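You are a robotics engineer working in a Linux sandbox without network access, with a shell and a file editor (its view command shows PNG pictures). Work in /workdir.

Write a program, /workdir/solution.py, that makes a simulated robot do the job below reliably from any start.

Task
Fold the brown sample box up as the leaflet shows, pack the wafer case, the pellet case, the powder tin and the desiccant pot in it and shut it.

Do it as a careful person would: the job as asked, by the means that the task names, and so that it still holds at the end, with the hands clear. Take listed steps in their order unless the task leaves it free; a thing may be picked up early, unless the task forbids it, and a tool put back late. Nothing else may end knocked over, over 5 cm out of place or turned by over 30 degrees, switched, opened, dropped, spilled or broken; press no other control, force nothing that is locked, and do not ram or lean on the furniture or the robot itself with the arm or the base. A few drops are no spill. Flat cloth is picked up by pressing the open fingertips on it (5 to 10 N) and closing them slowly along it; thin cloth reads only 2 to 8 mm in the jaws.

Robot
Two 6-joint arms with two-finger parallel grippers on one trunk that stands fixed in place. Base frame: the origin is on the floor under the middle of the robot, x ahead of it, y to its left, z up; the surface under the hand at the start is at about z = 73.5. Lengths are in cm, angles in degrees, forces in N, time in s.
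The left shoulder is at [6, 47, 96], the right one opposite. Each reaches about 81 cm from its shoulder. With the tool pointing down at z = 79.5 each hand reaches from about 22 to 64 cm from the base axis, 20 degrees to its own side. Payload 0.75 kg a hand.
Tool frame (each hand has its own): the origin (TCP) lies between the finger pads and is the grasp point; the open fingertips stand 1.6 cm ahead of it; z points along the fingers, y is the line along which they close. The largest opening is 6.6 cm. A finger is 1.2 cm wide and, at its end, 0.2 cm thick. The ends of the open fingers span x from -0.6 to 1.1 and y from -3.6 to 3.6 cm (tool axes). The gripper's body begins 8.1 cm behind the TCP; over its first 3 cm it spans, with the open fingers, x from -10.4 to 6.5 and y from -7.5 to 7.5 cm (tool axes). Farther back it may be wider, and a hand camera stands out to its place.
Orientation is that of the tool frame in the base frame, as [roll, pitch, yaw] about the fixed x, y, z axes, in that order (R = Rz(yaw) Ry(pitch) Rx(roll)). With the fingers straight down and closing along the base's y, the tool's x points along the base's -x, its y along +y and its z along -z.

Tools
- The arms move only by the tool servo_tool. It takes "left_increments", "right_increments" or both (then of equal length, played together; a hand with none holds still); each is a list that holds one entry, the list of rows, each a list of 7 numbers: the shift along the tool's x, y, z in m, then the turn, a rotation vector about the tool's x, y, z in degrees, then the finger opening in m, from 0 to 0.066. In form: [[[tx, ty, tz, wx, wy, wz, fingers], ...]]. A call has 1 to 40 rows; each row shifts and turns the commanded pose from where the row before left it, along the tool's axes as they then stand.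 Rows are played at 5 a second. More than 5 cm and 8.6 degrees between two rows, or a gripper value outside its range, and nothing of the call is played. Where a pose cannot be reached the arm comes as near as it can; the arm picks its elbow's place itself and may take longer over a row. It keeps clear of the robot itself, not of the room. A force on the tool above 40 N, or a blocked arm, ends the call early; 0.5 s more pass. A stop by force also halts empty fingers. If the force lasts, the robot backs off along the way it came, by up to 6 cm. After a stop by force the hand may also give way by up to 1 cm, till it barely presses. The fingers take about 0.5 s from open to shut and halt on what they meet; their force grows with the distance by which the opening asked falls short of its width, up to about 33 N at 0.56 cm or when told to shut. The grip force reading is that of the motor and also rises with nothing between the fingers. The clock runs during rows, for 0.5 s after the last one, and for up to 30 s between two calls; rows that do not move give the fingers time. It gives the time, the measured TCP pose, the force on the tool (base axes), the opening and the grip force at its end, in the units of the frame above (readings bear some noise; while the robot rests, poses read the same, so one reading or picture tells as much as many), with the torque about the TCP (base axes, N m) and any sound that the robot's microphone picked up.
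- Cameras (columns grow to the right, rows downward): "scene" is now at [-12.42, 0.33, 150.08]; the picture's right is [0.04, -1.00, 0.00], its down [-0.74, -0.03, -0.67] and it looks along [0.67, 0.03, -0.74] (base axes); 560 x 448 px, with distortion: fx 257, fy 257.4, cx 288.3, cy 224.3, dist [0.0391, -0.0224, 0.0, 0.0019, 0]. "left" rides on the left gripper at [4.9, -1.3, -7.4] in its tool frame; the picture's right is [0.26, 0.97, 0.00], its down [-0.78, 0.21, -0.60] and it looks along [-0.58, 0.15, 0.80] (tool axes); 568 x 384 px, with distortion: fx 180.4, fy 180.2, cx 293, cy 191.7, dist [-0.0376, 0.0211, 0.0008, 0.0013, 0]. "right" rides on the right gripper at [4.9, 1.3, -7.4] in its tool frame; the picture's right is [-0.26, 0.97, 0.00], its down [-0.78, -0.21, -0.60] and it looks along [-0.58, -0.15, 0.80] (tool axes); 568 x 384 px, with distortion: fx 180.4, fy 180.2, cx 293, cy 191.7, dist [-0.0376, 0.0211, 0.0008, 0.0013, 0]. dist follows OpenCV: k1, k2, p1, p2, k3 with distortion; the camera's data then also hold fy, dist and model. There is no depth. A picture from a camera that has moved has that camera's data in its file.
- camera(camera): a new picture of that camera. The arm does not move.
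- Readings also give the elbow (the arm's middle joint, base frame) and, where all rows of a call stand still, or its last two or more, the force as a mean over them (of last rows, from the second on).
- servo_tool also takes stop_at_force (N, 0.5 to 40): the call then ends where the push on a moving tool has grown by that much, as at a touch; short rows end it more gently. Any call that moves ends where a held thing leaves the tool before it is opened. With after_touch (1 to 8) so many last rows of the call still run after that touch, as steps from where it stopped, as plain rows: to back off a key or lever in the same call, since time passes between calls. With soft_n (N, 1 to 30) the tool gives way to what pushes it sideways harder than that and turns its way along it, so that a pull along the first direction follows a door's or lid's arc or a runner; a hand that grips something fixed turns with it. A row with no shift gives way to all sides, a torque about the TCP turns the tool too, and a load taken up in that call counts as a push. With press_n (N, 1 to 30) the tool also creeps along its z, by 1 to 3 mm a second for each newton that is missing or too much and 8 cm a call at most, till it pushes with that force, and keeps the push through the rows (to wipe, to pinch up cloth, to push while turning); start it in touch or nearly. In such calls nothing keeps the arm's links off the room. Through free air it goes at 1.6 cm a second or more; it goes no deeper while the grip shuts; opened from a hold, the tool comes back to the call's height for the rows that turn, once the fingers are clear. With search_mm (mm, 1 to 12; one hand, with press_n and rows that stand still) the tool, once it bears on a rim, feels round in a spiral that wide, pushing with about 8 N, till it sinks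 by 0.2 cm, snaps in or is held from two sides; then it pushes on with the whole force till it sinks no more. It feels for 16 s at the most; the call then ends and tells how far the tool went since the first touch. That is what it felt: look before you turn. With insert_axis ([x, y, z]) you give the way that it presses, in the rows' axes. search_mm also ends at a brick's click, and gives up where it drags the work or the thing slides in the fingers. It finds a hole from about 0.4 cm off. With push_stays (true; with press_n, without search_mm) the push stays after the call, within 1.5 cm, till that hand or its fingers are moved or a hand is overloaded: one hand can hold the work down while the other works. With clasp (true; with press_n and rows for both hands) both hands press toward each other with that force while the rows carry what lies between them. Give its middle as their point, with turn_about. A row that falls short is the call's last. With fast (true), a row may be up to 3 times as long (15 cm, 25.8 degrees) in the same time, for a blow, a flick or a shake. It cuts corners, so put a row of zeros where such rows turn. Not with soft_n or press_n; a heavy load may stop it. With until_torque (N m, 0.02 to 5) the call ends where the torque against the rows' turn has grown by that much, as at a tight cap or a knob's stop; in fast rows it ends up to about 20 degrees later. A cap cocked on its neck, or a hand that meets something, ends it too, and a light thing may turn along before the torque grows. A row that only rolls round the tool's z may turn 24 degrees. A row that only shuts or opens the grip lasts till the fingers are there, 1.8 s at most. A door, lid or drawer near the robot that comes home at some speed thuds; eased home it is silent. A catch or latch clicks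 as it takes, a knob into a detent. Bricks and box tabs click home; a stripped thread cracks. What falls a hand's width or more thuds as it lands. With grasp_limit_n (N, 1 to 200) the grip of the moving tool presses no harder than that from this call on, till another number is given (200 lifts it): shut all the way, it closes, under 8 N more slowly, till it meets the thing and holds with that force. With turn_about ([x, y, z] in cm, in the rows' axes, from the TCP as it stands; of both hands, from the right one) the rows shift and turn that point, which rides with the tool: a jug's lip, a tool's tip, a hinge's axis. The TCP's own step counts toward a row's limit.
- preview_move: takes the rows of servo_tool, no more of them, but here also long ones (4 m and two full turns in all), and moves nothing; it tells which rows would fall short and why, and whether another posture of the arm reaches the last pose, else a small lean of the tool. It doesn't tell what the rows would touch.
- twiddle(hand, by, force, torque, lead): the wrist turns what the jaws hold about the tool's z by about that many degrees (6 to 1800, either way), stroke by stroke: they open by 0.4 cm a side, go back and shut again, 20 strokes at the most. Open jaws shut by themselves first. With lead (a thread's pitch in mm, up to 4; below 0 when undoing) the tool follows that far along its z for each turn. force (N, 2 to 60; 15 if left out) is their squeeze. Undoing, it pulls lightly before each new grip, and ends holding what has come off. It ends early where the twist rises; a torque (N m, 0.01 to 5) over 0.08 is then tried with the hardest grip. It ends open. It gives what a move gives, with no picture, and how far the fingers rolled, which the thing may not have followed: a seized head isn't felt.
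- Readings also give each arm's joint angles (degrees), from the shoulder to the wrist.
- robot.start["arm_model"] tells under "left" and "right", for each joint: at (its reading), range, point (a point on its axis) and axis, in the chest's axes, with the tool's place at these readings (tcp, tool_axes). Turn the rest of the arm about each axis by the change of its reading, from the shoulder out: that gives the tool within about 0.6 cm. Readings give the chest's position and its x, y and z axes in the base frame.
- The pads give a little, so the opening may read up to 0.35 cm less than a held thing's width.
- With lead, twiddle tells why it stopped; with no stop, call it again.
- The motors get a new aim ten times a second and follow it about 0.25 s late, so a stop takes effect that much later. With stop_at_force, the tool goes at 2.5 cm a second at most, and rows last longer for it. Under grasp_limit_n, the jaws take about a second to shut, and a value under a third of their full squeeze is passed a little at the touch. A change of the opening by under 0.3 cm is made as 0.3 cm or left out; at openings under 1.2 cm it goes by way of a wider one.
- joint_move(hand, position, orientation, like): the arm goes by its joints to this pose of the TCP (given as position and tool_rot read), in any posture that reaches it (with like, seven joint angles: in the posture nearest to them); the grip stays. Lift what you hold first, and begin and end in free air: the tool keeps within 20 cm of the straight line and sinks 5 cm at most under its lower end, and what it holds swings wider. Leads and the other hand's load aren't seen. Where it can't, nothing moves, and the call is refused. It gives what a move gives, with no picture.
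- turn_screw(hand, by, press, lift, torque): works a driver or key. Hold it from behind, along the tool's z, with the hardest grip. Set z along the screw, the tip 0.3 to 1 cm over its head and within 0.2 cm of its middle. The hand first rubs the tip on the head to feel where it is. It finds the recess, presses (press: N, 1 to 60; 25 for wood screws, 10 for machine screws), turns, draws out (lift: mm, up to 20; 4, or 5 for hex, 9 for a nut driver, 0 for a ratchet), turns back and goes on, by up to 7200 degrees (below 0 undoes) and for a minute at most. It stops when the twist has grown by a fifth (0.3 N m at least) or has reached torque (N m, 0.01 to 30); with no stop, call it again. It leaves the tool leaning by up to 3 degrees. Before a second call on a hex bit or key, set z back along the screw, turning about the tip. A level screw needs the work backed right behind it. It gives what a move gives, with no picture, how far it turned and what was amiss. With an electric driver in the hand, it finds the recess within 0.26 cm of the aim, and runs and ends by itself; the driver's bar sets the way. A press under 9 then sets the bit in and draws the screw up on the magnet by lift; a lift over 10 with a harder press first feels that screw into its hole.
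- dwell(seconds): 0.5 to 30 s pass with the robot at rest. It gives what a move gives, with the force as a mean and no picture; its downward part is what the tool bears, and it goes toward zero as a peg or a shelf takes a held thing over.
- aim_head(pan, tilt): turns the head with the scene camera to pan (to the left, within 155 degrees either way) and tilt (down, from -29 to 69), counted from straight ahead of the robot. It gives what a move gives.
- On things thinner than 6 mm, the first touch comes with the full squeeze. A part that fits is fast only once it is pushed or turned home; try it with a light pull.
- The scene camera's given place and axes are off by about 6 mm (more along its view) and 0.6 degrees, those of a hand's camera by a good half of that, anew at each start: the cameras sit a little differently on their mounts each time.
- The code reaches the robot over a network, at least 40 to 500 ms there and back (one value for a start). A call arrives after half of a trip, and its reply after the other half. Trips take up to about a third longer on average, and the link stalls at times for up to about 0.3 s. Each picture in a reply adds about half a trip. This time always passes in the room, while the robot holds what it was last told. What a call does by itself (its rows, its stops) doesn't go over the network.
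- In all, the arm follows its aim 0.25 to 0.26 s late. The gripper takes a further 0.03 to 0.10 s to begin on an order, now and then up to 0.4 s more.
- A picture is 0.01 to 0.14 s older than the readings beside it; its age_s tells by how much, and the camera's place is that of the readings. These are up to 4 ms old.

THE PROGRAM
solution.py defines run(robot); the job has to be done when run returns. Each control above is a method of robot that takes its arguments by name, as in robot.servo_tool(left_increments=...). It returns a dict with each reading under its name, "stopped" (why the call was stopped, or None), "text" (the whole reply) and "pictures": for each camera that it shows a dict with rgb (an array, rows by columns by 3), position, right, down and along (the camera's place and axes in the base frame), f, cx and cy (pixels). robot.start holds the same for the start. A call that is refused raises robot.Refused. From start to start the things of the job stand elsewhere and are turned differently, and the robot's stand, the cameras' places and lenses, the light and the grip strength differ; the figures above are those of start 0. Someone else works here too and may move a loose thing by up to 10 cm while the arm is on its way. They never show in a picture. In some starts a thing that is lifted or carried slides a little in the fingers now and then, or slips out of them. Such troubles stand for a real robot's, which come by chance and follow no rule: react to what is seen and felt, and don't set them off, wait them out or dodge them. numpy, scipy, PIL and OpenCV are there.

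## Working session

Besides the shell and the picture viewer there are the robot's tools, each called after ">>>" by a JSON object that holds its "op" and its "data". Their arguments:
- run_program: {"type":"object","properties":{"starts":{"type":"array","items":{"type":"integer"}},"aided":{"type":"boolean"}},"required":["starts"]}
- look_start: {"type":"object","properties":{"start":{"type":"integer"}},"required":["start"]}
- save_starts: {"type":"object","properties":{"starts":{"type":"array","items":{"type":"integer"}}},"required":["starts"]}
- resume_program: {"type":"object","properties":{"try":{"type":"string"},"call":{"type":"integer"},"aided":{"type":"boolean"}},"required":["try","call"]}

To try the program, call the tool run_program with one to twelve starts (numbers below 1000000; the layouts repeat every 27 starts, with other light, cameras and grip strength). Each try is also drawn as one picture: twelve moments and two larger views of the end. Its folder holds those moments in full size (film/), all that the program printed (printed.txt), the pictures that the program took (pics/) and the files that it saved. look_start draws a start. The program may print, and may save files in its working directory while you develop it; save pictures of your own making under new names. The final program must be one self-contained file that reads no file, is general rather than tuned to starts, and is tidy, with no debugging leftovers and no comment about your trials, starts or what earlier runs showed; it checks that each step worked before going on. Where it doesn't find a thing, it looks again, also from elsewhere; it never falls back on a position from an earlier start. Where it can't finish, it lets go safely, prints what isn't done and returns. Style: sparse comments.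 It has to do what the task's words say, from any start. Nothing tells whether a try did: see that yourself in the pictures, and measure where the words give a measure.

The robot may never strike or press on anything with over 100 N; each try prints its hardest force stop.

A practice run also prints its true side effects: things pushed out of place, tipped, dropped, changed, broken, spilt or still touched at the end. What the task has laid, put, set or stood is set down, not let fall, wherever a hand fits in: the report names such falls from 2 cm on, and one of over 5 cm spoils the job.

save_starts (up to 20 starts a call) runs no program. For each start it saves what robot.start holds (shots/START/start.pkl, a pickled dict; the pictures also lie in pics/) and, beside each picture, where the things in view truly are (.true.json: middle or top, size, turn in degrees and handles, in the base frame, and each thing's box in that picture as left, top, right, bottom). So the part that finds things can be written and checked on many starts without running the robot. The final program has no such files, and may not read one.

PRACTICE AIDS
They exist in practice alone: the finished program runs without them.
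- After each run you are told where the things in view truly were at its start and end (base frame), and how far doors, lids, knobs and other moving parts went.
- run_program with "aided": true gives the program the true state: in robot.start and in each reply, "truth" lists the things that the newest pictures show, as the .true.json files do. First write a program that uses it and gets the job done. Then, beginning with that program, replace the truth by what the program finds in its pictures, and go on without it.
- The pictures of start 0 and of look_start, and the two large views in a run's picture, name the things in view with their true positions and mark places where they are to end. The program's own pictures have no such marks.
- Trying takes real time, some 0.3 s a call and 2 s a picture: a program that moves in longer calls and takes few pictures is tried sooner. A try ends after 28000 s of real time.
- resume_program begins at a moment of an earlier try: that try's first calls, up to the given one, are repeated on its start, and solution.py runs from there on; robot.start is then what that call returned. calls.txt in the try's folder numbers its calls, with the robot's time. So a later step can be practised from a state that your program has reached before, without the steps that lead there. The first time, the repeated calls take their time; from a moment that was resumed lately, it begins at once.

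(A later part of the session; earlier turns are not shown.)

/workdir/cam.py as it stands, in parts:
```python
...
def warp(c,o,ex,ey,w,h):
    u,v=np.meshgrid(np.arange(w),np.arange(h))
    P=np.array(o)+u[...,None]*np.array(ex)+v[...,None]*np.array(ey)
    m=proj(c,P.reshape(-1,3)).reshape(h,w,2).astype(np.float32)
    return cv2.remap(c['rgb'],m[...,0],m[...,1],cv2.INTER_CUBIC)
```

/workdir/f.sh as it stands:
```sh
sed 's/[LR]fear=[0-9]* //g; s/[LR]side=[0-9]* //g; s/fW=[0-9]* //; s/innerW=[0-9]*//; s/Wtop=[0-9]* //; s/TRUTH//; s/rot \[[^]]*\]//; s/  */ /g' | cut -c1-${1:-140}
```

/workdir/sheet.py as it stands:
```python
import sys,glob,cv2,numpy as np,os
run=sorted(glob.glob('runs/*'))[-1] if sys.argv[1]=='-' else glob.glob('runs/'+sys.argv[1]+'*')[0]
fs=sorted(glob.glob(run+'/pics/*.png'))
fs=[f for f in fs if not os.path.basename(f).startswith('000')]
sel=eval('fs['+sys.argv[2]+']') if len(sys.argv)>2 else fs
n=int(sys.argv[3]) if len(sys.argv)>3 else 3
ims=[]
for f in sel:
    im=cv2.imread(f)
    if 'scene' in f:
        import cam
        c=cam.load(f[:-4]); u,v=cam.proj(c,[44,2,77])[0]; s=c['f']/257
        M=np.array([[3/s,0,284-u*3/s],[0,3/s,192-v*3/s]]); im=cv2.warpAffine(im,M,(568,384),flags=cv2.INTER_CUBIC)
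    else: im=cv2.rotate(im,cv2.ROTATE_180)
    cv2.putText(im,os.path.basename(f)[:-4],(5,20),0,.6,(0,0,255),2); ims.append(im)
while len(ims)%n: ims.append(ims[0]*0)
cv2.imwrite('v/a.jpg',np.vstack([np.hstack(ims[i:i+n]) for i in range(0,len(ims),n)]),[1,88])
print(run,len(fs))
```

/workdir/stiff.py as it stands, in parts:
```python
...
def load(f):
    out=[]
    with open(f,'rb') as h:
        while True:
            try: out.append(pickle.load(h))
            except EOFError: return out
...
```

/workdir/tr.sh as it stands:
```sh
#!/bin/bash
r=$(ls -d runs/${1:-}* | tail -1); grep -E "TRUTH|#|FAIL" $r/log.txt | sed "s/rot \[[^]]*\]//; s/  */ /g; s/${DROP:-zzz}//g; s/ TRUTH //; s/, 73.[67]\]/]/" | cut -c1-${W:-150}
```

>>> {"op": "resume_program", "data": {"try": "030_start10", "call": 148, "aided": true}}

```text
start 10: the program ran to its end; ended at 586 s after 83 calls; force stops 0; side effects: none; picture: runs/033_start10/film.png
truly, at the start (base frame, cm): brown sample box middle [48.3, -6.6, 73.6], turned 1.0 degrees; wafer case middle [42.9, 32.0, 74.4], turned -160.0 degrees; brown sample box inside top [48.3, -6.5, 73.8], turned 1.0 degrees; pellet case middle [57.0, 41.1, 74.4], turned -23.0 degrees; powder tin middle [52.6, -29.8, 74.5], turned -125.0 degrees; desiccant pot middle [44.6, -43.2, 74.5], turned -157.0 degrees; brown sample box left side middle [37.7, -6.9, 73.6], turned to -0.0 degrees (shut 90.0, open 0.0); brown sample box left front ear middle [38.0, -17.1, 73.6], turned to -0.0 degrees (shut 90.0, open 0.0); brown sample box left lid wing middle [38.3, 13.1, 73.6], turned to 0.0 degrees (shut 90.0, open 0.0); brown sample box left back ear middle [37.5, 3.1, 73.6], turned to 0.0 degrees (shut 90.0, open 0.0);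 brown sample box front wall middle [48.5, -16.7, 73.6], turned to -0.0 degrees (shut 90.0, open 0.0); brown sample box lid middle [47.8, 13.0, 73.6], turned to 0.0 degrees (shut 90.0, open 0.0); brown sample box wall top middle [48.6, -19.5, 73.6], turned to -0.0 degrees (shut 90.0, open 0.0); brown sample box back wall middle [48.1, 3.4, 73.6], turned to -0.0 degrees (shut 90.0, open 0.0); brown sample box inner wall middle [48.7, -22.2, 73.6], turned to 0.0 degrees (shut 90.0, open 0.0); brown sample box lid flap middle [47.6, 22.1, 73.6], turned to 0.0 degrees (shut 90.0, open 0.0)
truly, at the end (base frame, cm): brown sample box middle [41.8, -4.5, 73.6], turned -2.0 degrees; brown sample box inside top [41.8, -4.3, 73.8], turned -2.0 degrees; brown sample box wall top middle [41.5, -11.8, 78.5], turned to 86.8 degrees (shut 90.0, open 0.0); brown sample box back wall middle [42.0, 3.3, 76.1], turned to 87.6 degrees (shut 90.0, open 0.0); brown sample box front wall middle [41.5, -12.2, 76.1], turned to 89.4 degrees (shut 90.0, open 0.0); brown sample box inner wall middle [41.6, -11.5, 76.1], turned to 92.3 degrees (shut 90.0, open 0.0); brown sample box lid flap middle [41.6, -11.0, 75.8], turned to 84.6 degrees (shut 90.0, open 0.0); brown sample box lid middle [41.8, -3.8, 78.1], turned to 95.1 degrees (shut 90.0, open 0.0); brown sample box right side middle [49.9, -4.7, 76.1], turned to 89.7 degrees (shut 90.0, open 0.0); brown sample box left side middle [33.6, -4.3, 76.1], turned to 90.4 degrees (shut 90.0, open 0.0); box leaflet middle [72.4, -0.3, 86.8], turned -86.0 degrees
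truly, parts that move: brown sample box left side turns from 90 (shut) to 0 (open) degrees: -0 at the start, -0 to 90.6 on the way, 90.4 at the end; brown sample box left front ear turns from 90 (shut) to 0 (open) degrees: -0 at the start, -0 to 90 on the way, 89.6 at the end; brown sample box left lid wing turns from 90 (shut) to 0 (open) degrees: 0 at the start, 0 to 94.1 on the way, 93.1 at the end; brown sample box left back ear turns from 90 (shut) to 0 (open) degrees: 0 at the start, 0 to 86.8 on the way, 86.7 at the end; brown sample box front wall turns from 90 (shut) to 0 (open) degrees: -0 at the start, -0 to 90.5 on the way, 89.4 at the end; brown sample box lid turns from 90 (shut) to 0 (open) degrees: 0 at the start, -1.4 to 95.1 on the way, 95.1 at the end; brown sample box wall top turns from 90 (shut) to 0 (open) degrees: -0 at the start, -0 to 87 on the way, 86.8 at the end; brown sample box back wall turns from 90 (shut) to 0 (open) degrees: -0 at the start, -0.3 to 90.5 on the way, 87.6 at the end
```

View /workdir/runs/033_start10/film.png

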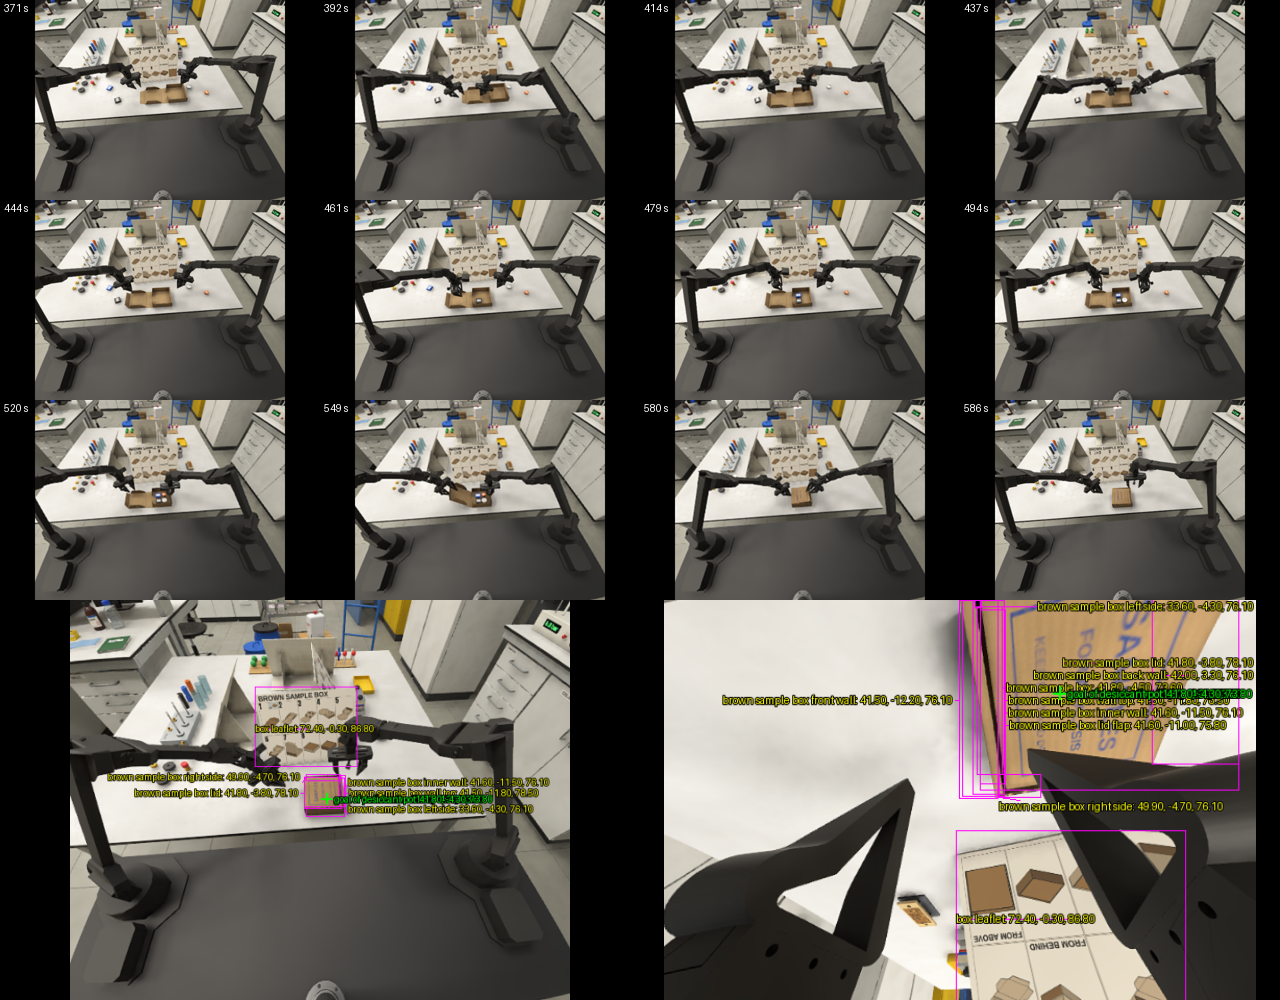

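```bash
cd /workdir && W=200 ./tr.sh 033 | sh f.sh 160; tail -22 runs/033_start10/log.txt | sh f.sh 150
```

```text
# STAGE fold_wing(0) call 148
pinched [45.7, -18.1] 1.0 0 Lbear=87 Lwing=94 Rbear=80 Rwing=95 flap=36
_started [45.7, -18.2] 1.0 0 Lbear=87 Lwing=94 Rbear=80 flap=14 
swept [45.7, -18.2] 1.0 0 Lbear=87 Lwing=94 Rbear=80 Rwing=95 flap=114 
_wing [45.7, -18.2] 1.0 0 Lbear=87 Rbear=80 Rwing=95 flap=60 
# STAGE shift(42,-4,0) call 163
_shifted [42.6, -5.1] 1.0 0 Lwing=94 Rwing=95 flap=59 
_shifted [42.1, -4.1] 0.0 0 Lbear=86 Lwing=94 Rwing=95 flap=59 
# STAGE part() call 171
# STAGE again() call 172
far back ear [42.1, -4.1] 0.0 0 Lbear=86 Rbear=162 Rwing=95 
_again [42.1, -4.1] 0.0 0 Lwing=94 Rwing=95 flap=59 
# STAGE pack("wafer case") call 178
picked [42.1, -4.1] 0.0 0 Lwing=94 Rbear=88 Rwing=95 flap=59 
waf [43. 31.7 85.3] pel [57. 41.1 74.4] pow [ 52.6 -29.8 74.5] des [ 44.6 -43.2 74.5]
_packed [42.1, -4.1] 0.0 0 Lbear=86 Lwing=94 Rbear=88 Rwing=95 
waf [39.1 -1.7 74.7] pel [57. 41.1 74.4] pow [ 52.6 -29.8 74.5] des [ 44.6 -43.2 74.5]
# STAGE pack("pellet case") call 184
picked [42.1, -4.1] 0.0 0 Lbear=86 Rbear=88 flap=59 
waf [39.1 -1.7 74.7] pel [56.8 40.7 85.2] pow [ 52.6 -29.8 74.5] des [ 44.6 -43.2 74.5]
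_packed [42.1, -4.1] 0.0 0 Lbear=86 Lwing=94 Rbear=88 Rwing=95 
waf [39.1 -1.7 74.7] pel [44.8 -1.6 74.7] pow [ 52.6 -29.8 74.5] des [ 44.6 -43.2 74.5]
# STAGE pack("powder tin") call 190
picked [42.1, -4.1] 0.0 0 Lbear=86 Lwing=94 Rbear=88 Rwing=95 flap=59
waf [39.1 -1.7 74.7] pel [44.8 -1.6 74.7] pow [ 52.5 -29.8 85.2] des [ 44.6 -43.2 74.5]
_packed [42.1, -4.1] 0.0 0 Lbear=86 Lwing=94 Rbear=88 Rwing=95 
waf [39.1 -1.7 74.7] pel [44.8 -1.5 74.7] pow [39.2 -6.5 74.8] des [ 44.6 -43.2 74.5]
# STAGE pack("desiccant pot") call 196
picked [42.1, -4.1] 0.0 0 Lbear=86 Lwing=94 Rbear=88 Rwing=95 flap=59
waf [39.1 -1.7 74.7] pel [44.8 -1.5 74.7] pow [39.2 -6.5 74.8] des [ 44.5 -43. 85.5]
_packed [42.1, -4.1] 0.0 0 Lbear=86 Lwing=94 Rbear=88 Rwing=95 
waf [39.1 -1.7 74.7] pel [44.8 -1.5 74.7] pow [39.2 -6.5 74.8] des [45.2 -6.5 74.8]
# STAGE raise_back() call 202
lifted [42.0, -3.7, 73.9] 0.0 2 Lbear=87 Lwing=92 bW=41 flap=59 lid=6
_ajar [42.0, -3.7] 0.0 0 Lbear=87 Lwing=93 Rbear=88 flap=59 
back up [41.9, -3.7] 0.0 0 Lwing=93 Rwing=95 flap=59 lid=14
_back [41.9, -3.7] 0.0 0 Lwing=93 Rwing=95 flap=59 
# STAGE shut_lid() call 213
over [41.8, -3.9] 0.0 0 Lwing=93 Rwing=95 bW=90 flap=59 lid=46
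handed [41.8, -3.9] 0.0 0 Lwing=93 Rbear=90 Rwing=95 bW=90 flap=59 lid=61
backed [41.8, -3.9] 0.0 0 Lwing=93 Rbear=90 Rwing=95 bW=90 flap=59 lid=62
bent [42.0, -4.0] 0.0 0 Lwing=93 Rbear=89 Rwing=95 bW=86 flap=106 lid=75
entered [42.1, -3.9] 0.0 0 Lwing=93 Rbear=89 Rwing=94 bW=87 flap=106 lid=85
home [41.8, -4.5] -2.0 0 Lwing=93 Rbear=90 Rwing=94 bW=88 flap=85 lid=95
_shut [41.8, -4.5] -2.0 0 Lwing=93 Rbear=90 Rwing=94 bW=88 flap=85 lid=95
waf [38.8 -2.1 74.7] pel [44.6 -2.1 74.7] pow [38.8 -7. 74.8] des [44.8 -7.1 74.8]
# STAGE end call 231
552.0 r aim [ 42.1 -11.43 3.6 ] err [-0.05 0.12 0.3 ] push [0. 0. 0.] F [-1. 0. -2.] gap 2.6 0.0
556.5 r aim [ 41.9 -10.2 5.1] err [-0.12 -0.2 -0.34] push [ 0. 2. -16.] F [ 4. 0. 12.] gap 0.0 17.8
562.5 l aim [39.9 -3.45 12.37] err [-0.34 -0.47 0.1 ] push [ 0. -1. -1.] F [ 2. -0. 4.] gap 0.0 16.9
 over [41.8, -3.9, 73.6] 0.0 0 Lwing=93 Rwing=95 bW=90 flap=59 lid=46
566.1 r aim [43.4 -9.65 15.56] err [-0.13 0.02 0.02] push [0. 0. 0.] F [-7. -7. -1.] gap 6.58 0.0
567.4 l aim [39.9 -4.36 11.01] err [-0.23 -0.33 -0.16] push [ 0. -1. -1.] F [-5. 7. 3.] gap 0.0 17.0
569.6 r aim [ 43.4 -10.11 9.93] err [-0.26 0.18 -0.07] push [ 0. 0. -2.] F [3. 2. 3.] gap 6.58 0.1
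 handed [41.8, -3.9, 73.6] 0.0 0 Lwing=93 Rbear=90 Rwing=95 bW=90 flap=59 lid=61
574.0 l aim [43.4 4.4 3.6] err [-0.1 -0.3 -0.01] push [ 0. -1. 0.] F [-6. 6. 2.] gap 0.0 17.3
 backed [41.8, -3.9, 73.6] 0.0 0 Lwing=93 Rbear=90 Rwing=95 bW=90 flap=59 lid=62
577.0 r aim [43.4 -8.05 8.88] err [ 0.03 -0.45 -0.5 ] push [ 0. 2. -3.] F [ 8. 2. -2.] gap 3.3 1.3
577.0 l aim [43.4 4.4 3.6] err [ 0.02 -0.22 0. ] push [ 0. -2. 0.] F [-7. 8. 4.] gap 0.0 17.4
 bent [42.0, -4.0, 73.6] 0.0 0 Lwing=93 Rbear=89 Rwing=95 bW=86 flap=106 lid=75
579.5 r aim [43.4 -8.54 6.04] err [ 0.08 -0.42 -0.11] push [ 0. 2. -3.] F [ 2. -2. 3.] gap 3.3 1.2
 entered [42.1, -3.9, 73.6] 0.0 0 Lwing=93 Rbear=89 Rwing=94 bW=87 flap=106 lid=85
583.3 r aim [ 43.4 -10.89 5.04] err [-0.37 -0.18 -0.55] push [ 0. 0. -8.] F [1. 2. 6.] gap 6.6 0.2
 home [41.8, -4.5, 73.6] -2.0 0 Lwing=93 Rbear=90 Rwing=94 bW=88 flap=85 lid=95
585.7 r aim [ 41.9 -13.7 13. ] err [-0.03 0.06 -0.18] push [0. 0. 0.] F [ 8. 6. -2.] gap 6.6 0.0
585.7 l aim [41.9 10.3 10. ] err [-0.09 -0.16 -0.19] push [0. 0. 0.] F [ 6. -4. -5.] gap 0.0 17.8
 _shut [41.8, -4.5, 73.6] -2.0 0 Lwing=93 Rbear=90 Rwing=94 bW=88 flap=85 lid=95
 waf [38.8 -2.1 74.7] pel [44.6 -2.1 74.7] pow [38.8 -7. 74.8] des [44.8 -7.1 74.8]
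# STAGE end call 231
```

```bash
cd /workdir; cp fold.py fold_ctx6.py; cp core.py core_ctx6.py; cp dev.py dev_ctx6.py; cat ba.py exp5.py cam.py; ls runs; ls runs/033_start10 runs/033_start10/pics | head -30; ls shots/0 shots/0/pics
```

```text
import numpy as np, cv2, pickle, json, sys
from scipy.spatial.transform import Rotation as Rot
from scipy.ndimage import map_coordinates
from cam import *
from kin import *
from fit0 import moved
np.set_printoptions(precision=2,suppress=True,linewidth=220)
HALF=[(0,-17.7),(3.0,-17.7),(3.1,-18.0),(6.2,-18.0),(6.3,-17.7),(7.77,-17.7),(7.95,-12.42),(8.27,-12.42),(8.27,-7.24),(8.55,-7.24),(8.55,-13.15),(12.0,-13.15),(12.85,-11.3),(12.85,-7.24),(13,-7.24),(13,7.16),(12.85,7.16),(12.85,10.65),(12.0,12.56),(8.55,12.56),(8.55,7.16),(8.27,7.16),(8.27,12.35),(7.88,12.35),(7.88,12.86),(8.75,13.16),(9.86,14.0),(10.9,15.2),(11.9,17.24),(11.9,24.38),(7.88,25.9),(7.88,26.69),(7.3,26.69),(6.2,30.71),(0,30.71)]
SLOT=[(2.8,-7.24),(2.8,-6.62),(6.5,-6.62),(6.5,-7.24),(2.8,-7.24)]
SEG=[(np.array(a,float),np.array(b,float)) for poly in (HALF,SLOT) for a,b in zip(poly[:-1],poly[1:]) if np.hypot(a[0]-b[0],a[1]-b[1])>.8]
P=[];N=[];SI=[];FR=[]
for i,(a,b) in enumerate(SEG):
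    L=np.linalg.norm(b-a);t=(b-a)/L
    for s in np.linspace(.3,L-.3,max(1,int(L/.4))):
        for m in (1,-1): P.append((a+t*s)*[m,1]);N.append([t[1]*m,-t[0]]);SI.append(i);FR.append(s/L)
P,N,SI,FR=map(np.array,(P,N,SI,FR))
def chain(side,q):
    s=SG[side]; p=np.array([6,-47*s,96.]); A=[];O=[]
    A.append(np.array([0,0,s]));O.append(p); R=rz(s*q[0])
    A.append(R[:,1]);O.append(p); R=R@ry(q[1]); e=p+R@[5.955,0,30]
    A.append(R[:,1]);O.append(e); R=R@ry(q[3]); w=e+R@[0,0,30]
    A.append(R[:,2]*s);O.append(w); R=R@rz(s*q[4])
    A.append(R[:,1]);O.append(w); R=R@ry(q[5])
    A.append(R[:,2]*s);O.append(w); R=R@rz(s*q[6])
    return np.array(A,float),np.array(O),e,w,R
def sk(v): return np.array([[0,-v[2],v[1]],[v[2],0,-v[0]],[-v[1],v[0],0]])
D=pickle.load(open('calib.pkl','rb'))
keys=sorted({(d[0],d[2]) for d in D}); S=sorted({d[0] for d in D})
NA=18; iB=len(keys)*NA; iF=iB+3*len(S); iG=iF+12; iT=iG+2*len(SEG); iP=iT+1; NP=iP+6*len(D)
pri=np.zeros(NP); V=[]
for j,(s,f,n,o,x,p,R) in enumerate(D):
    c=load(f); q=np.array(o[n+'_joint angles']); A,O,e,w,Rt=chain(n,q); k=keys.index((s,n))*NA
    J=np.r_[np.cross(A,c['position']-O).T*np.pi/180,A.T]; sh=O[0]
    ms=[(0.8,(sh+e)/2,1),(0.75,(e+w)/2,2),(0.9,w+Rt@[-1.5,0,8],5)]
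    tau=np.array([sum(np.cross(Q-O[i],[0,0,-9.81*m])@A[i]/100 for m,Q,kk in ms if i<=kk) for i in range(6)])
    M=np.zeros((6,NP)); M[:,k:k+6]=J; M[:3,k+6:k+9]=Rt; M[3:,k+9:k+12]=Rt
    M[:3,k+12:k+15]=np.eye(3); M[3:,k+15:k+18]=np.eye(3); M[:3,k+15:k+18]=-sk(c['position']-sh)*np.pi/180
    pri[k:k+NA]=1/np.r_[[3]*6,[.25]*3,[.3]*3,[float(sys.argv[1])]*6]
    M[:,iF:iF+6]=J*tau; M[:,iF+6:iF+12]=J*np.tanh(tau/.02); M[:,iP+6*j:iP+6*j+6]=J; pri[iP+6*j:iP+6*j+6]=1/float(sys.argv[2])
    T=json.load(open(f'shots/{s}/pics/000_scene.true.json'))['things'][0]
    f32=cv2.GaussianBlur(c['rgb'].astype(np.float32),(0,0),.7)
    V.append(dict(c=c,M=M,T=T,b=iB+3*S.index(s),B=f32[...,0]-f32[...,2],Y=f32.mean(2),x0=x,s=s,n=n,p=p,Rt=Rt,tip=np.array(o[n+'_position'])+Rt[:,2]*1.6,tau=tau))
pri[iB:iF]=np.tile([1/.04,1/.04,1/.3],len(S)); pri[iF:iF+6]=1;pri[iF+6:iG]=2; pri[iG:iT]=1/.15; pri[iT]=1/.05
X=np.zeros(NP)
for it,rad in enumerate((10,8,6,4,3,2.5,2,2)):
    H=np.diag(pri**2); g=-pri**2*X; tot=[]
    for v in V:
        x=v['M']@X; xr=np.r_[x[:3],np.radians(x[3:])]
        if it==0: xr=v['x0']
        c=moved(v['c'],xr); b=X[v['b']:v['b']+3]; Q=rz(v['T']['yaw']+b[2]); o=np.r_[v['T']['centre'][:2]+b[:2],73.5]
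        off=X[iG+2*SI]*(1-FR)+X[iG+2*SI+1]*FR
        W=np.c_[P+N*off[:,None],np.full(len(P),.25+X[iT])]@Q.T+o; NW=np.c_[N,0*FR]@Q.T; TW=np.cross([0,0,1],NW)
        p=proj(c,W); t=proj(c,W+TW*.05)-p; n=np.c_[t[:,1],-t[:,0]]; n/=np.linalg.norm(n,axis=1)[:,None]; dn=((proj(c,W+NW*.05)-p)*n).sum(1)/.05; n*=np.sign(dn)[:,None]; dn=abs(dn)
        d=W-c['position']; ok=(d@c['along']/np.linalg.norm(d,axis=1)>.45)&(p[:,0]>4)&(p[:,0]<563)&(p[:,1]>4)&(p[:,1]<379)&(dn>2)
        s=np.arange(-rad-4,rad+4.1,.25); G=p[:,None]+n[:,None]*s[None,:,None]; G[~ok]=0
        B=map_coordinates(v['B'],[G[...,1],G[...,0]],order=1,mode='nearest'); Y=map_coordinates(v['Y'],[G[...,1],G[...,0]],order=1,mode='nearest')
        e=(B[:,12:-20]-B[:,20:-12]); e=e*(B[:,4:-28]>30); k=e.argmax(1); ok&=(e.max(1)>14)&(k>0)&(k<e.shape[1]-1)
        far=map_coordinates(v['Y'],(p+n*(rad+7)).T[::-1].clip(0,999),order=1,mode='nearest'); ok&=far>65
        r=s[16:-16][k]
        Jt=np.stack([((proj(c,W-np.eye(3)[i]*.01)-p)*n).sum(1)/.01 for i in range(3)],1)
        Jr=np.cross(d,Jt)*np.pi/180
        A=np.c_[Jt,Jr]@v['M']; A[:,v['b']:v['b']+2]=-Jt[:,:2]; A[:,v['b']+2]=-np.cross(W-o,Jt)[:,2]*np.pi/180
        I=np.arange(len(P)); A[I,iG+2*SI]=dn*(1-FR); A[I,iG+2*SI+1]=dn*FR; A[:,iT]=-Jt[:,2]
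        if it==0: r=r+np.c_[Jt,Jr]@(np.r_[xr[:3],np.degrees(xr[3:])]-x); w=ok*.02
        else: w=ok/(1+(r/max(.6,rad/4))**2)/1.5**2
        if it==0 and v['s']==5 and v['n']=='right' and v['p'][0]==50: w=w*0
        A=A[ok];r=r[ok];w=w[ok]; H+=A.T@(A*w[:,None]); g+=A.T@(r*w); tot.append((len(r),np.median(abs(r)))); v['xr']=xr
    X+=np.linalg.solve(H,g); print(it,np.mean(tot,0),np.max(tot,0))
for i,k in enumerate(keys): print(k,X[i*NA:(i+1)*NA])
print('box',X[iB:iF],'flex',X[iF:iG],'t',.25+X[iT])
E=X[iP:].reshape(-1,6); print('perpic',E.std(0))
if len(sys.argv)>3:
  for i,(a,b) in enumerate(SEG):
    t=(b-a)/np.linalg.norm(b-a); n=np.array([t[1],-t[0]]); print(a+n*X[iG+2*i],b+n*X[iG+2*i+1])
  for v,e,t in list(zip(V,E,tot))[:24]: print(v['n'][0],v['p'],e,v['tau'],np.array(t))
pickle.dump([d[:4]+(v['xr'],)+d[5:] for d,v in zip(D,V)],open('calib2.pkl','wb')); pickle.dump((keys,X[:iG]),open('ba.pkl','wb'))
def run(robot):
    L, R = Arm(robot, 'left'), Arm(robot, 'right')
    b=[t for t in robot.start['truth'] if t['name']=='brown sample box'][0]['centre']
    L.go([32,45,100],DOWN); R.go([32,-45,100],DOWN); show(robot)
    for A,s in ((L,1),(R,-1)):
        P=[([40,22,84],20,0,0),([45,12,80],0,0,-30),([38,6,86],25,-10,-20),([36,4,79],-15,-20,-40),([42,2,79],-10,-30,-90),([36,0,82],10,-30,-120),
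           ([48,14,84],0,20,-100),([50,8,80],-25,-25,-60),([36,10,80],-25,10,30),([34,16,88],10,10,20),([44,18,78],0,0,-70),([40,22,84],20,0,0)]
        for p,a,c,y in P:
            Q=ry(a)@rx(s*c)@rz(s*y)@DOWN
            A.go([p[0],s*p[1],p[2]+1],Q)
            robot.camera(camera=A.name)
        A.go([32,45*s,100],DOWN)
import numpy as np, cv2, json
def load(path):
    c=json.load(open(path+'.json')); c={k:(np.array(v) if isinstance(v,list) else v) for k,v in c.items()}
    c['rgb']=cv2.imread(path+'.png')[:,:,::-1].copy(); return c
def K(c): return np.array([[c['f'],0,c['cx']],[0,c['fy'],c['cy']],[0,0,1.]])
def Rc(c):
    R=np.array([c['right'],c['down'],c['along']],float); u,_,v=np.linalg.svd(R); return u@v
def rays(c,px):
    n=cv2.undistortPoints(np.array(px,float).reshape(-1,1,2),K(c),np.array(c['dist'],float)).reshape(-1,2)
    return np.c_[n,np.ones(len(n))]@Rc(c)
def plane(c,px,z):
    d=rays(c,px); return c['position']+d*((z-c['position'][2])/d[:,2])[:,None]
def proj(c,P):
    X=(np.array(P,float).reshape(-1,3)-c['position'])@Rc(c).T
    x=X[:,0]/X[:,2];y=X[:,1]/X[:,2];r=x*x+y*y;k1,k2,p1,p2,k3=c['dist']
    f=1+k1*r+k2*r*r+k3*r**3
    return np.c_[c['f']*(x*f+2*p1*x*y+p2*(r+2*x*x))+c['cx'],c['fy']*(y*f+p1*(r+2*y*y)+2*p2*x*y)+c['cy']]
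def warp(c,o,ex,ey,w,h):
    u,v=np.meshgrid(np.arange(w),np.arange(h))
    P=np.array(o)+u[...,None]*np.array(ex)+v[...,None]*np.array(ey)
    m=proj(c,P.reshape(-1,3)).reshape(h,w,2).astype(np.float32)
    return cv2.remap(c['rgb'],m[...,0],m[...,1],cv2.INTER_CUBIC)
003_start0
004_start0
005_start23
006_start23
007_start23
008_start23
009_start23
010_start23
011_start10
011_start23
011_start5
012_start23
013_start10
013_start23
013_start5
014_start10
014_start23
014_start5
015_start10
015_start5
016_start10
016_start5
017_start10
017_start5
018_start10
018_start5
019_start10
020_start10
020_start5
021_start10
022_start10
023_start10
023_start23
024_start10
025_start10
026_start10
027_start10
028_start10
029_start10
030_start10
031_start10
032_start10
033_start10
runs/033_start10:
calls.txt
film
film.png
log.pkl
log.txt
pics
printed.txt
solution.py
stages.pkl

runs/033_start10/pics:
189_right.json
189_right.png
194_left.json
194_left.png
196_left.json
196_left.png
201_left.json
201_left.png
205_right.json
205_right.png
210_right.json
210_right.png
214_right.json
214_right.png
219_left.json
219_left.png
222_right.json
222_right.png
shots/0:
pics
start.pkl

shots/0/pics:
000_left.json
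000_left.png
000_left.true.json
000_right.json
000_right.png
000_right.true.json
000_scene.json
000_scene.png
000_scene.true.json
```

```bash
cd /workdir && ls runs/033_start10/pics | grep -c png; ls runs/028_start10/pics | grep -c png;  ls runs/029_start10/pics | grep -c png;  ls runs/030_start10/pics | grep -c png; ls runs/033_start10/pics | head -70 | tr '\n' ' '; cat runs/033_start10/pics/189_right.json; python3 sheet.py 033 0:9 3
```

```text
32
8
12
41
189_right.json 189_right.png 194_left.json 194_left.png 196_left.json 196_left.png 201_left.json 201_left.png 205_right.json 205_right.png 210_right.json 210_right.png 214_right.json 214_right.png 219_left.json 219_left.png 222_right.json 222_right.png 223_scene.json 223_scene.png 225_left.json 225_left.png 228_left.json 228_left.png 229_scene.json 229_scene.png 231_left.json 231_left.png 234_left.json 234_left.png 235_scene.json 235_scene.png 237_right.json 237_right.png 240_right.json 240_right.png 241_scene.json 241_scene.png 243_right.json 243_right.png 246_right.json 246_right.png 251_left.json 251_left.png 253_left.json 253_left.png 256_left.json 256_left.png 259_left.json 259_left.png 263_left.json 263_left.png 267_right.json 267_right.png 269_left.json 269_left.png 271_right.json 271_right.png 274_right.json 274_right.png 276_right.json 276_right.png 278_right.json 278_right.png {"position": [41.81, -21.81, 94.85], "right": [0.2729, 0.8904, 0.3643], "down": [0.7967, -0.4214, 0.4332], "along": [0.5392, 0.172, -0.8244], "f": 180.4, "cx": 293.0, "cy": 191.7, "fy": 180.2, "dist": [-0.0376, 0.0211, 0.0008, 0.0013, 0], "model": "radial", "age_s": 0.05}runs/033_start10 32
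```

View /workdir/v/a.jpg

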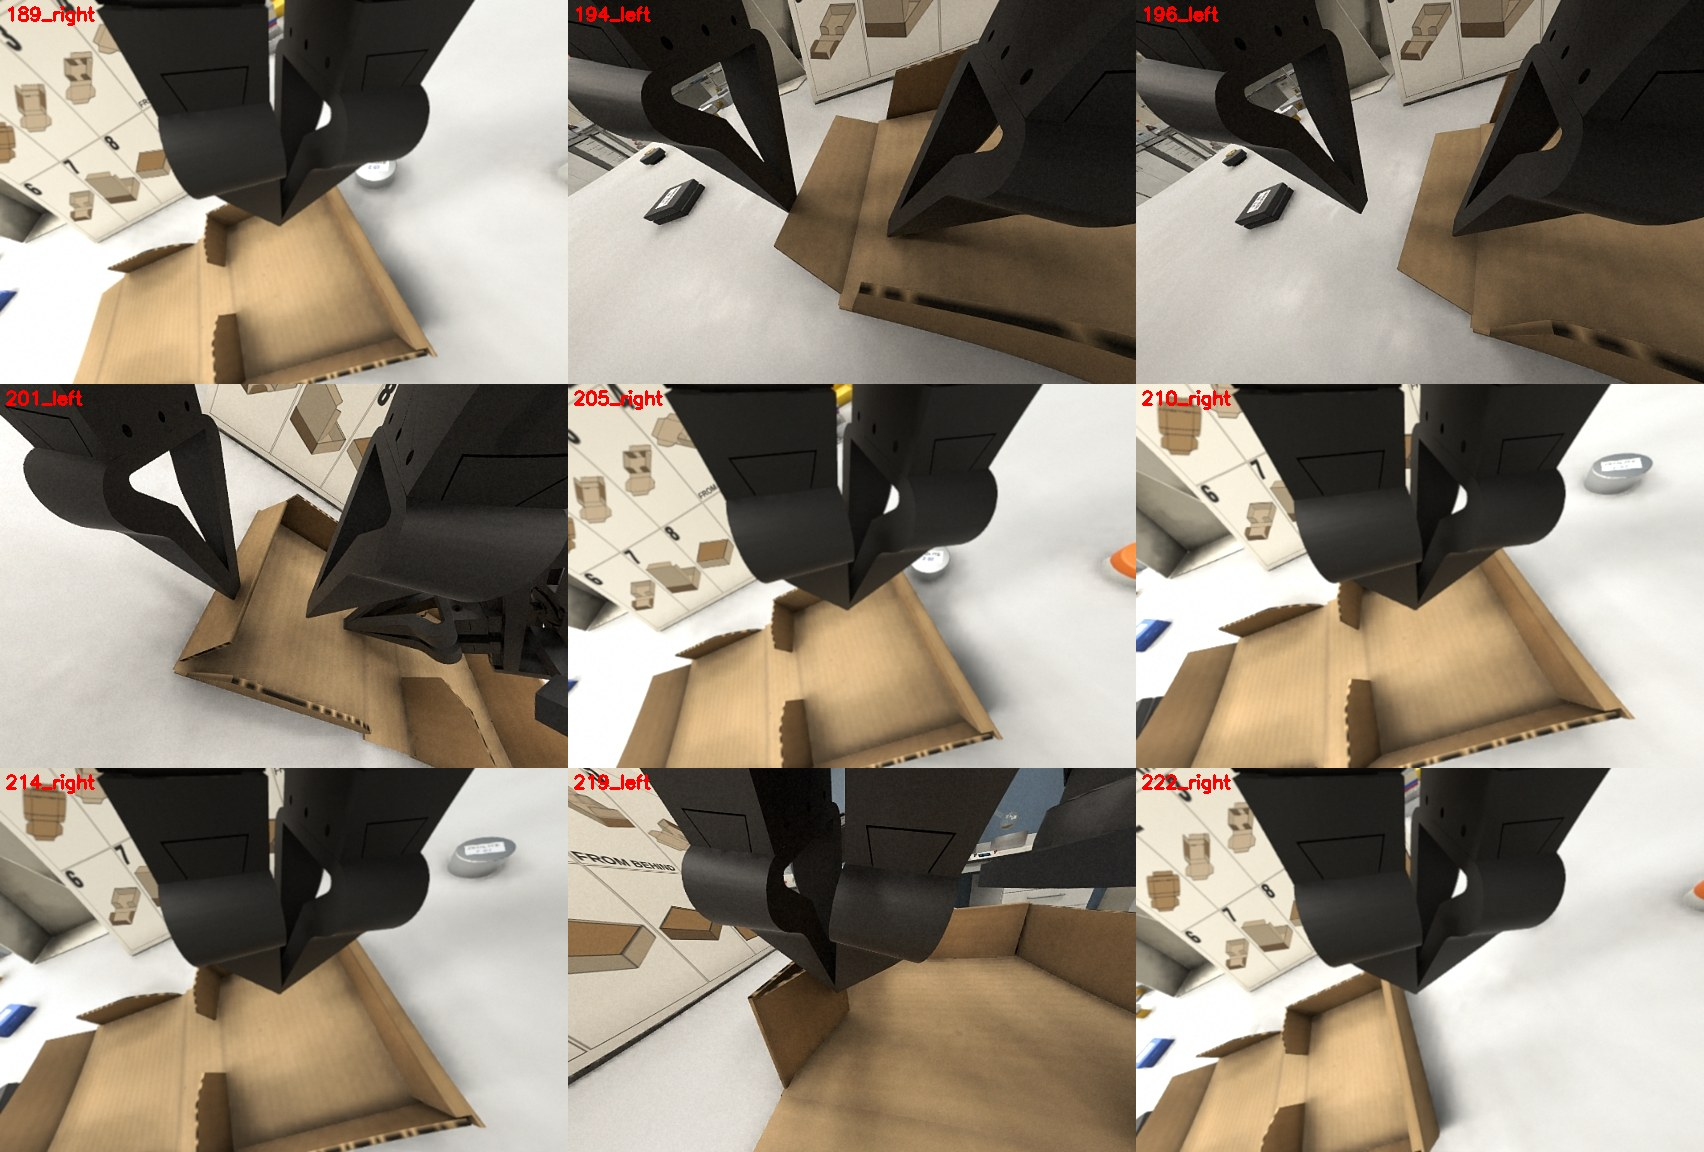

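```bash
cd /workdir && grep -l joint_move exp*.py runs/*/solution.py | head; cat > t1.py <<'E'
import json,numpy as np,cv2,cam
ims=[]
for s in range(27):
    T={t['name']:t for f in('scene','left','right') for t in json.load(open(f'shots/{s}/pics/000_{f}.true.json'))['things']}
    b=T['brown sample box']; row='%2d box(%.0f,%.0f,%.0f)'%(s,*b['centre'][:2],b['yaw'])
    for n in('wafer case','pellet case','powder tin','desiccant pot'):
        if n in T:
            p=np.array(T[n]['centre'][:2]); d=min(np.hypot(p[0]-6,p[1]-47),np.hypot(p[0]-6,p[1]+47)); row+=' %s(%.0f,%.0f d%.0f)'%(n[:3],*p,d)
        else: row+=' %s?'%n[:3]
    l=T.get('box leaflet'); row+=' leaf'+(str(np.round(l['centre'][:2]))+str(l['yaw']) if l else '?')
    print(row,[k for k in T if 'box' not in k and k[-4:] not in('case',' tin',' pot')])
    c=cam.load(f'shots/{s}/pics/000_scene')
    if s%3==1: ims.append(cam.warp(c,[85,80,74.5],[0,-.25,0],[-.25,0,0],600,260)[...,::-1])
print(T['box leaflet'])
cv2.imwrite('v/a.jpg',np.vstack([np.hstack(ims[i:i+3]) for i in(0,3,6)]),[1,90])
E
python3 t1.py
```

```text
runs/021_start10/solution.py
runs/022_start10/solution.py
runs/023_start10/solution.py
runs/023_start23/solution.py
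runs/025_start10/solution.py
runs/026_start10/solution.py
runs/027_start10/solution.py
runs/028_start10/solution.py
runs/029_start10/solution.py
runs/030_start10/solution.py
 0 box(46,14,-169) waf(57,35 d53) pel(50,45 d44) pow(55,-35 d50) des(42,-20 d45) leaf? []
 1 box(47,20,-1) waf(31,33 d29) pel(34,54 d29) pow(49,-23 d49) des(34,2 d53) leaf? []
 2 box(44,-6,-18) waf(36,27 d37) pel(65,33 d60) pow(36,-27 d36) des(47,-28 d45) leaf? []
 3 box(45,10,2) waf(63,41 d57) pel(57,48 d51) pow(54,-14 d59) des(39,-28 d38) leaf? ['column lid']
 4 box(44,3,31) waf(63,38 d57) pel(53,53 d47) pow(49,-32 d45) des(43,-26 d42) leaf? []
 5 box(46,3,3) waf(41,45 d35) pel(56,38 d50) pow(46,-20 d48) des(35,-16 d43) leaf? []
 6 box(41,-0,-25) waf(33,24 d35) pel(39,34 d35) pow(33,-26 d34) des(55,-29 d52) leaf? []
 7 box(42,2,12) waf(63,24 d62) pel(55,34 d50) pow(52,-34 d47) des(34,-27 d34) leaf? []
 8 box(47,-5,19) waf(41,33 d38) pel(60,23 d59) pow(66,-30 d63) des(57,-27 d55) leaf? []
 9 box(45,6,26) waf(54,35 d49) pel(53,46 d47) pow(36,-24 d38) des(33,-17 d40) leaf? []
10 box(48,-7,1) waf(43,32 d40) pel(57,41 d51) pow(53,-30 d50) des(45,-43 d39) leaf? []
11 box(45,-9,-2) waf(35,41 d30) pel(49,35 d45) pow(42,-32 d39) des(63,-42 d58) leaf? []
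12 box(51,2,-7) waf(39,34 d36) pel(47,40 d42) pow(46,-34 d42) des(59,-25 d58) leaf? []
13 box(47,-8,-7) waf(46,40 d41) pel(43,28 d41) pow(54,-34 d50) des(37,-28 d36) leaf? []
14 box(47,0,5) waf(34,35 d31) pel(52,37 d47) pow(32,1 d53) des(62,-30 d59) leaf? []
15 box(41,3,9) waf(54,38 d49) pel(42,46 d36) pow(71,-24 d69) des(35,-21 d39) leaf? []
16 box(47,-3,17) waf(63,24 d61) pel(36,33 d33) pow(38,-31 d36) des(59,-38 d54) leaf? []
17 box(46,-12,7) waf(38,26 d38) pel(63,18 d64) pow(58,-38 d52) des(45,-34 d41) leaf? []
18 box(41,6,8) waf(50,48 d44) pel(38,44 d33) pow(35,-20 d39) des(32,-13 d42) leaf? []
19 box(48,-6,14) waf(41,39 d36) pel(38,29 d37) pow(46,-32 d42) des(54,-36 d49) leaf? []
20 box(43,3,11) waf(60,49 d54) pel(36,39 d31) pow(50,-33 d46) des(58,-20 d58) leaf? []
21 box(43,4,30) waf(63,39 d57) pel(57,28 d54) pow(45,-35 d41) des(34,-23 d37) leaf? []
22 box(42,-1,-13) waf(49,37 d44) pel(41,37 d36) pow(70,-28 d66) des(41,-31 d39) leaf? []
23 box(46,-1,0) waf(44,40 d39) pel(55,34 d50) pow(68,-25 d66) des(51,-26 d50) leaf? []
24 box(49,-2,1) waf(41,35 d37) pel(60,35 d55) pow(54,-31 d50) des(63,-23 d62) leaf? []
25 box(47,5,2) waf(38,39 d33) pel(62,40 d56) pow(37,-36 d33) des(31,-9 d45) leaf? []
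26 box(47,-0,11) waf(66,34 d61) pel(38,41 d32) pow(40,-38 d35) des(51,-30 d48) leaf? []Traceback (most recent call last):
  File "/workdir/t1.py", line 14, in <module>
    print(T['box leaflet'])
          ~^^^^^^^^^^^^^^^
KeyError: 'box leaflet'
```

View /workdir/v/a.jpg

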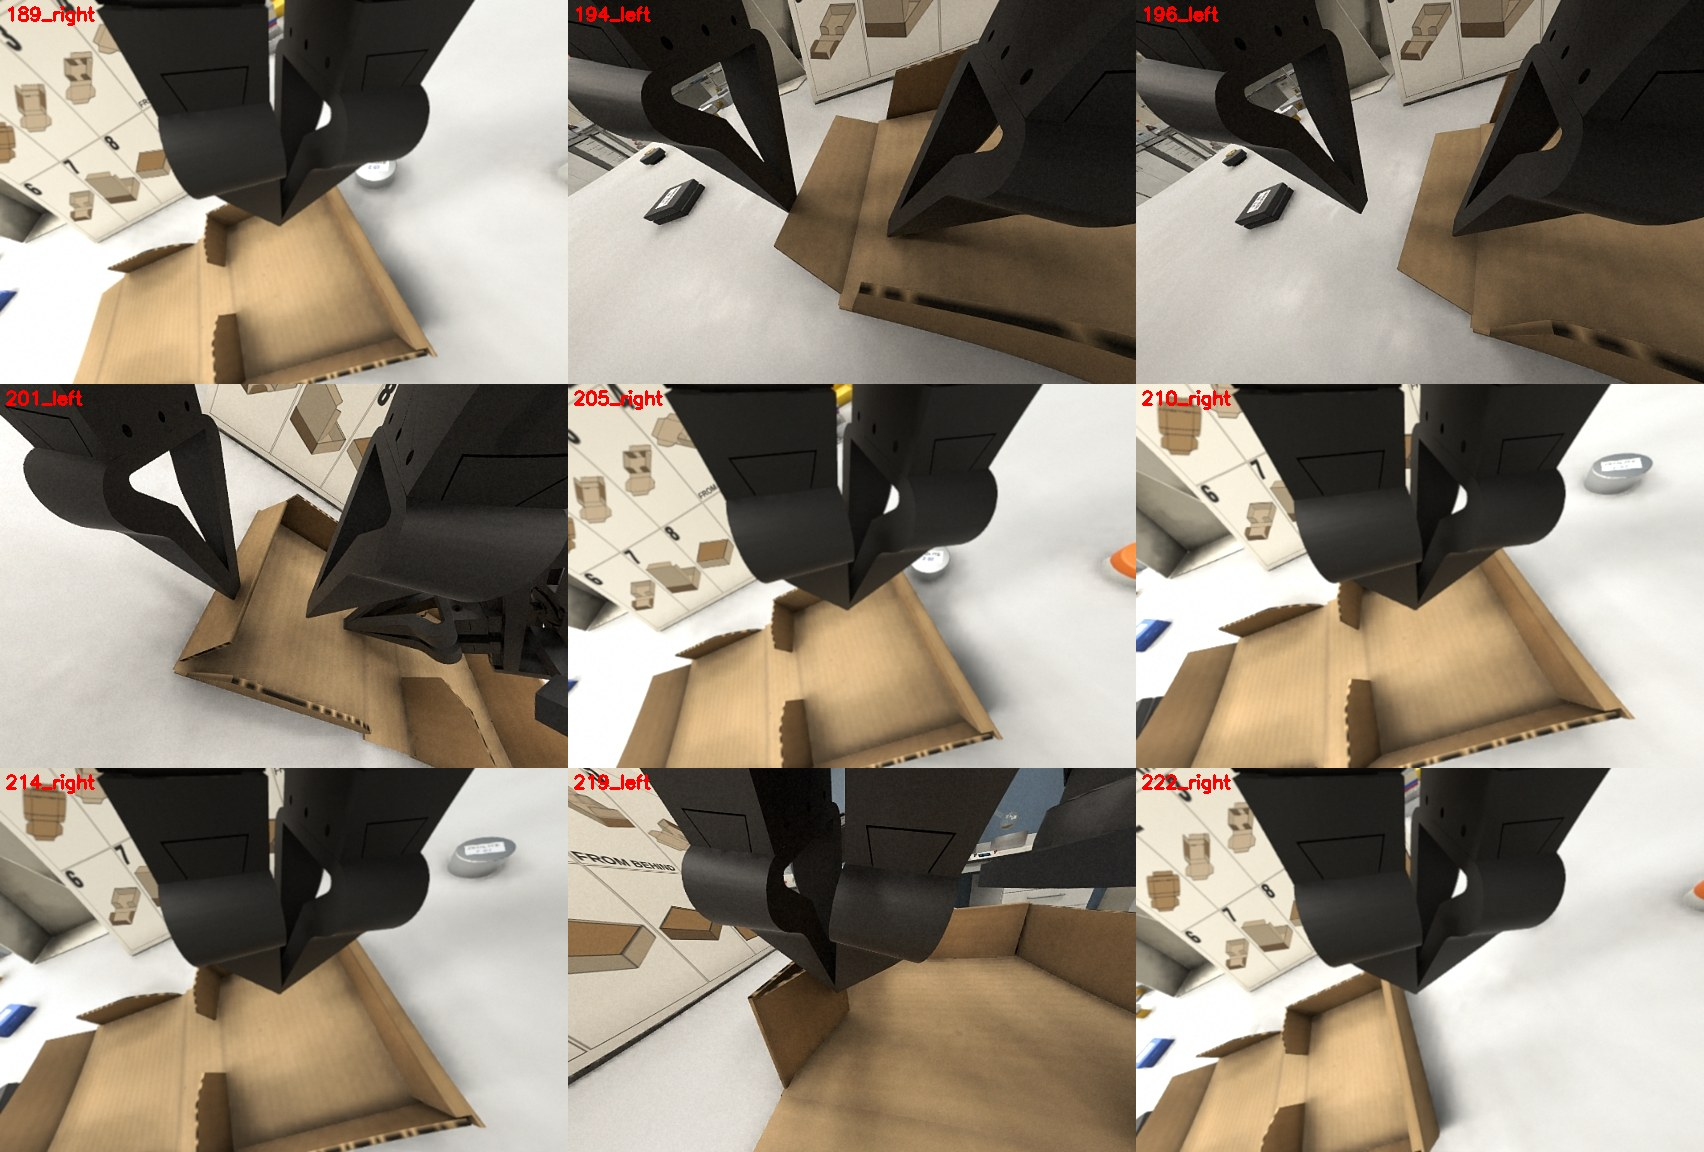

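```bash
cd /workdir && sed -i "/print(T\['box leaflet'\])/d" t1.py && python3 t1.py >/dev/null
```

```text
(no output)
```

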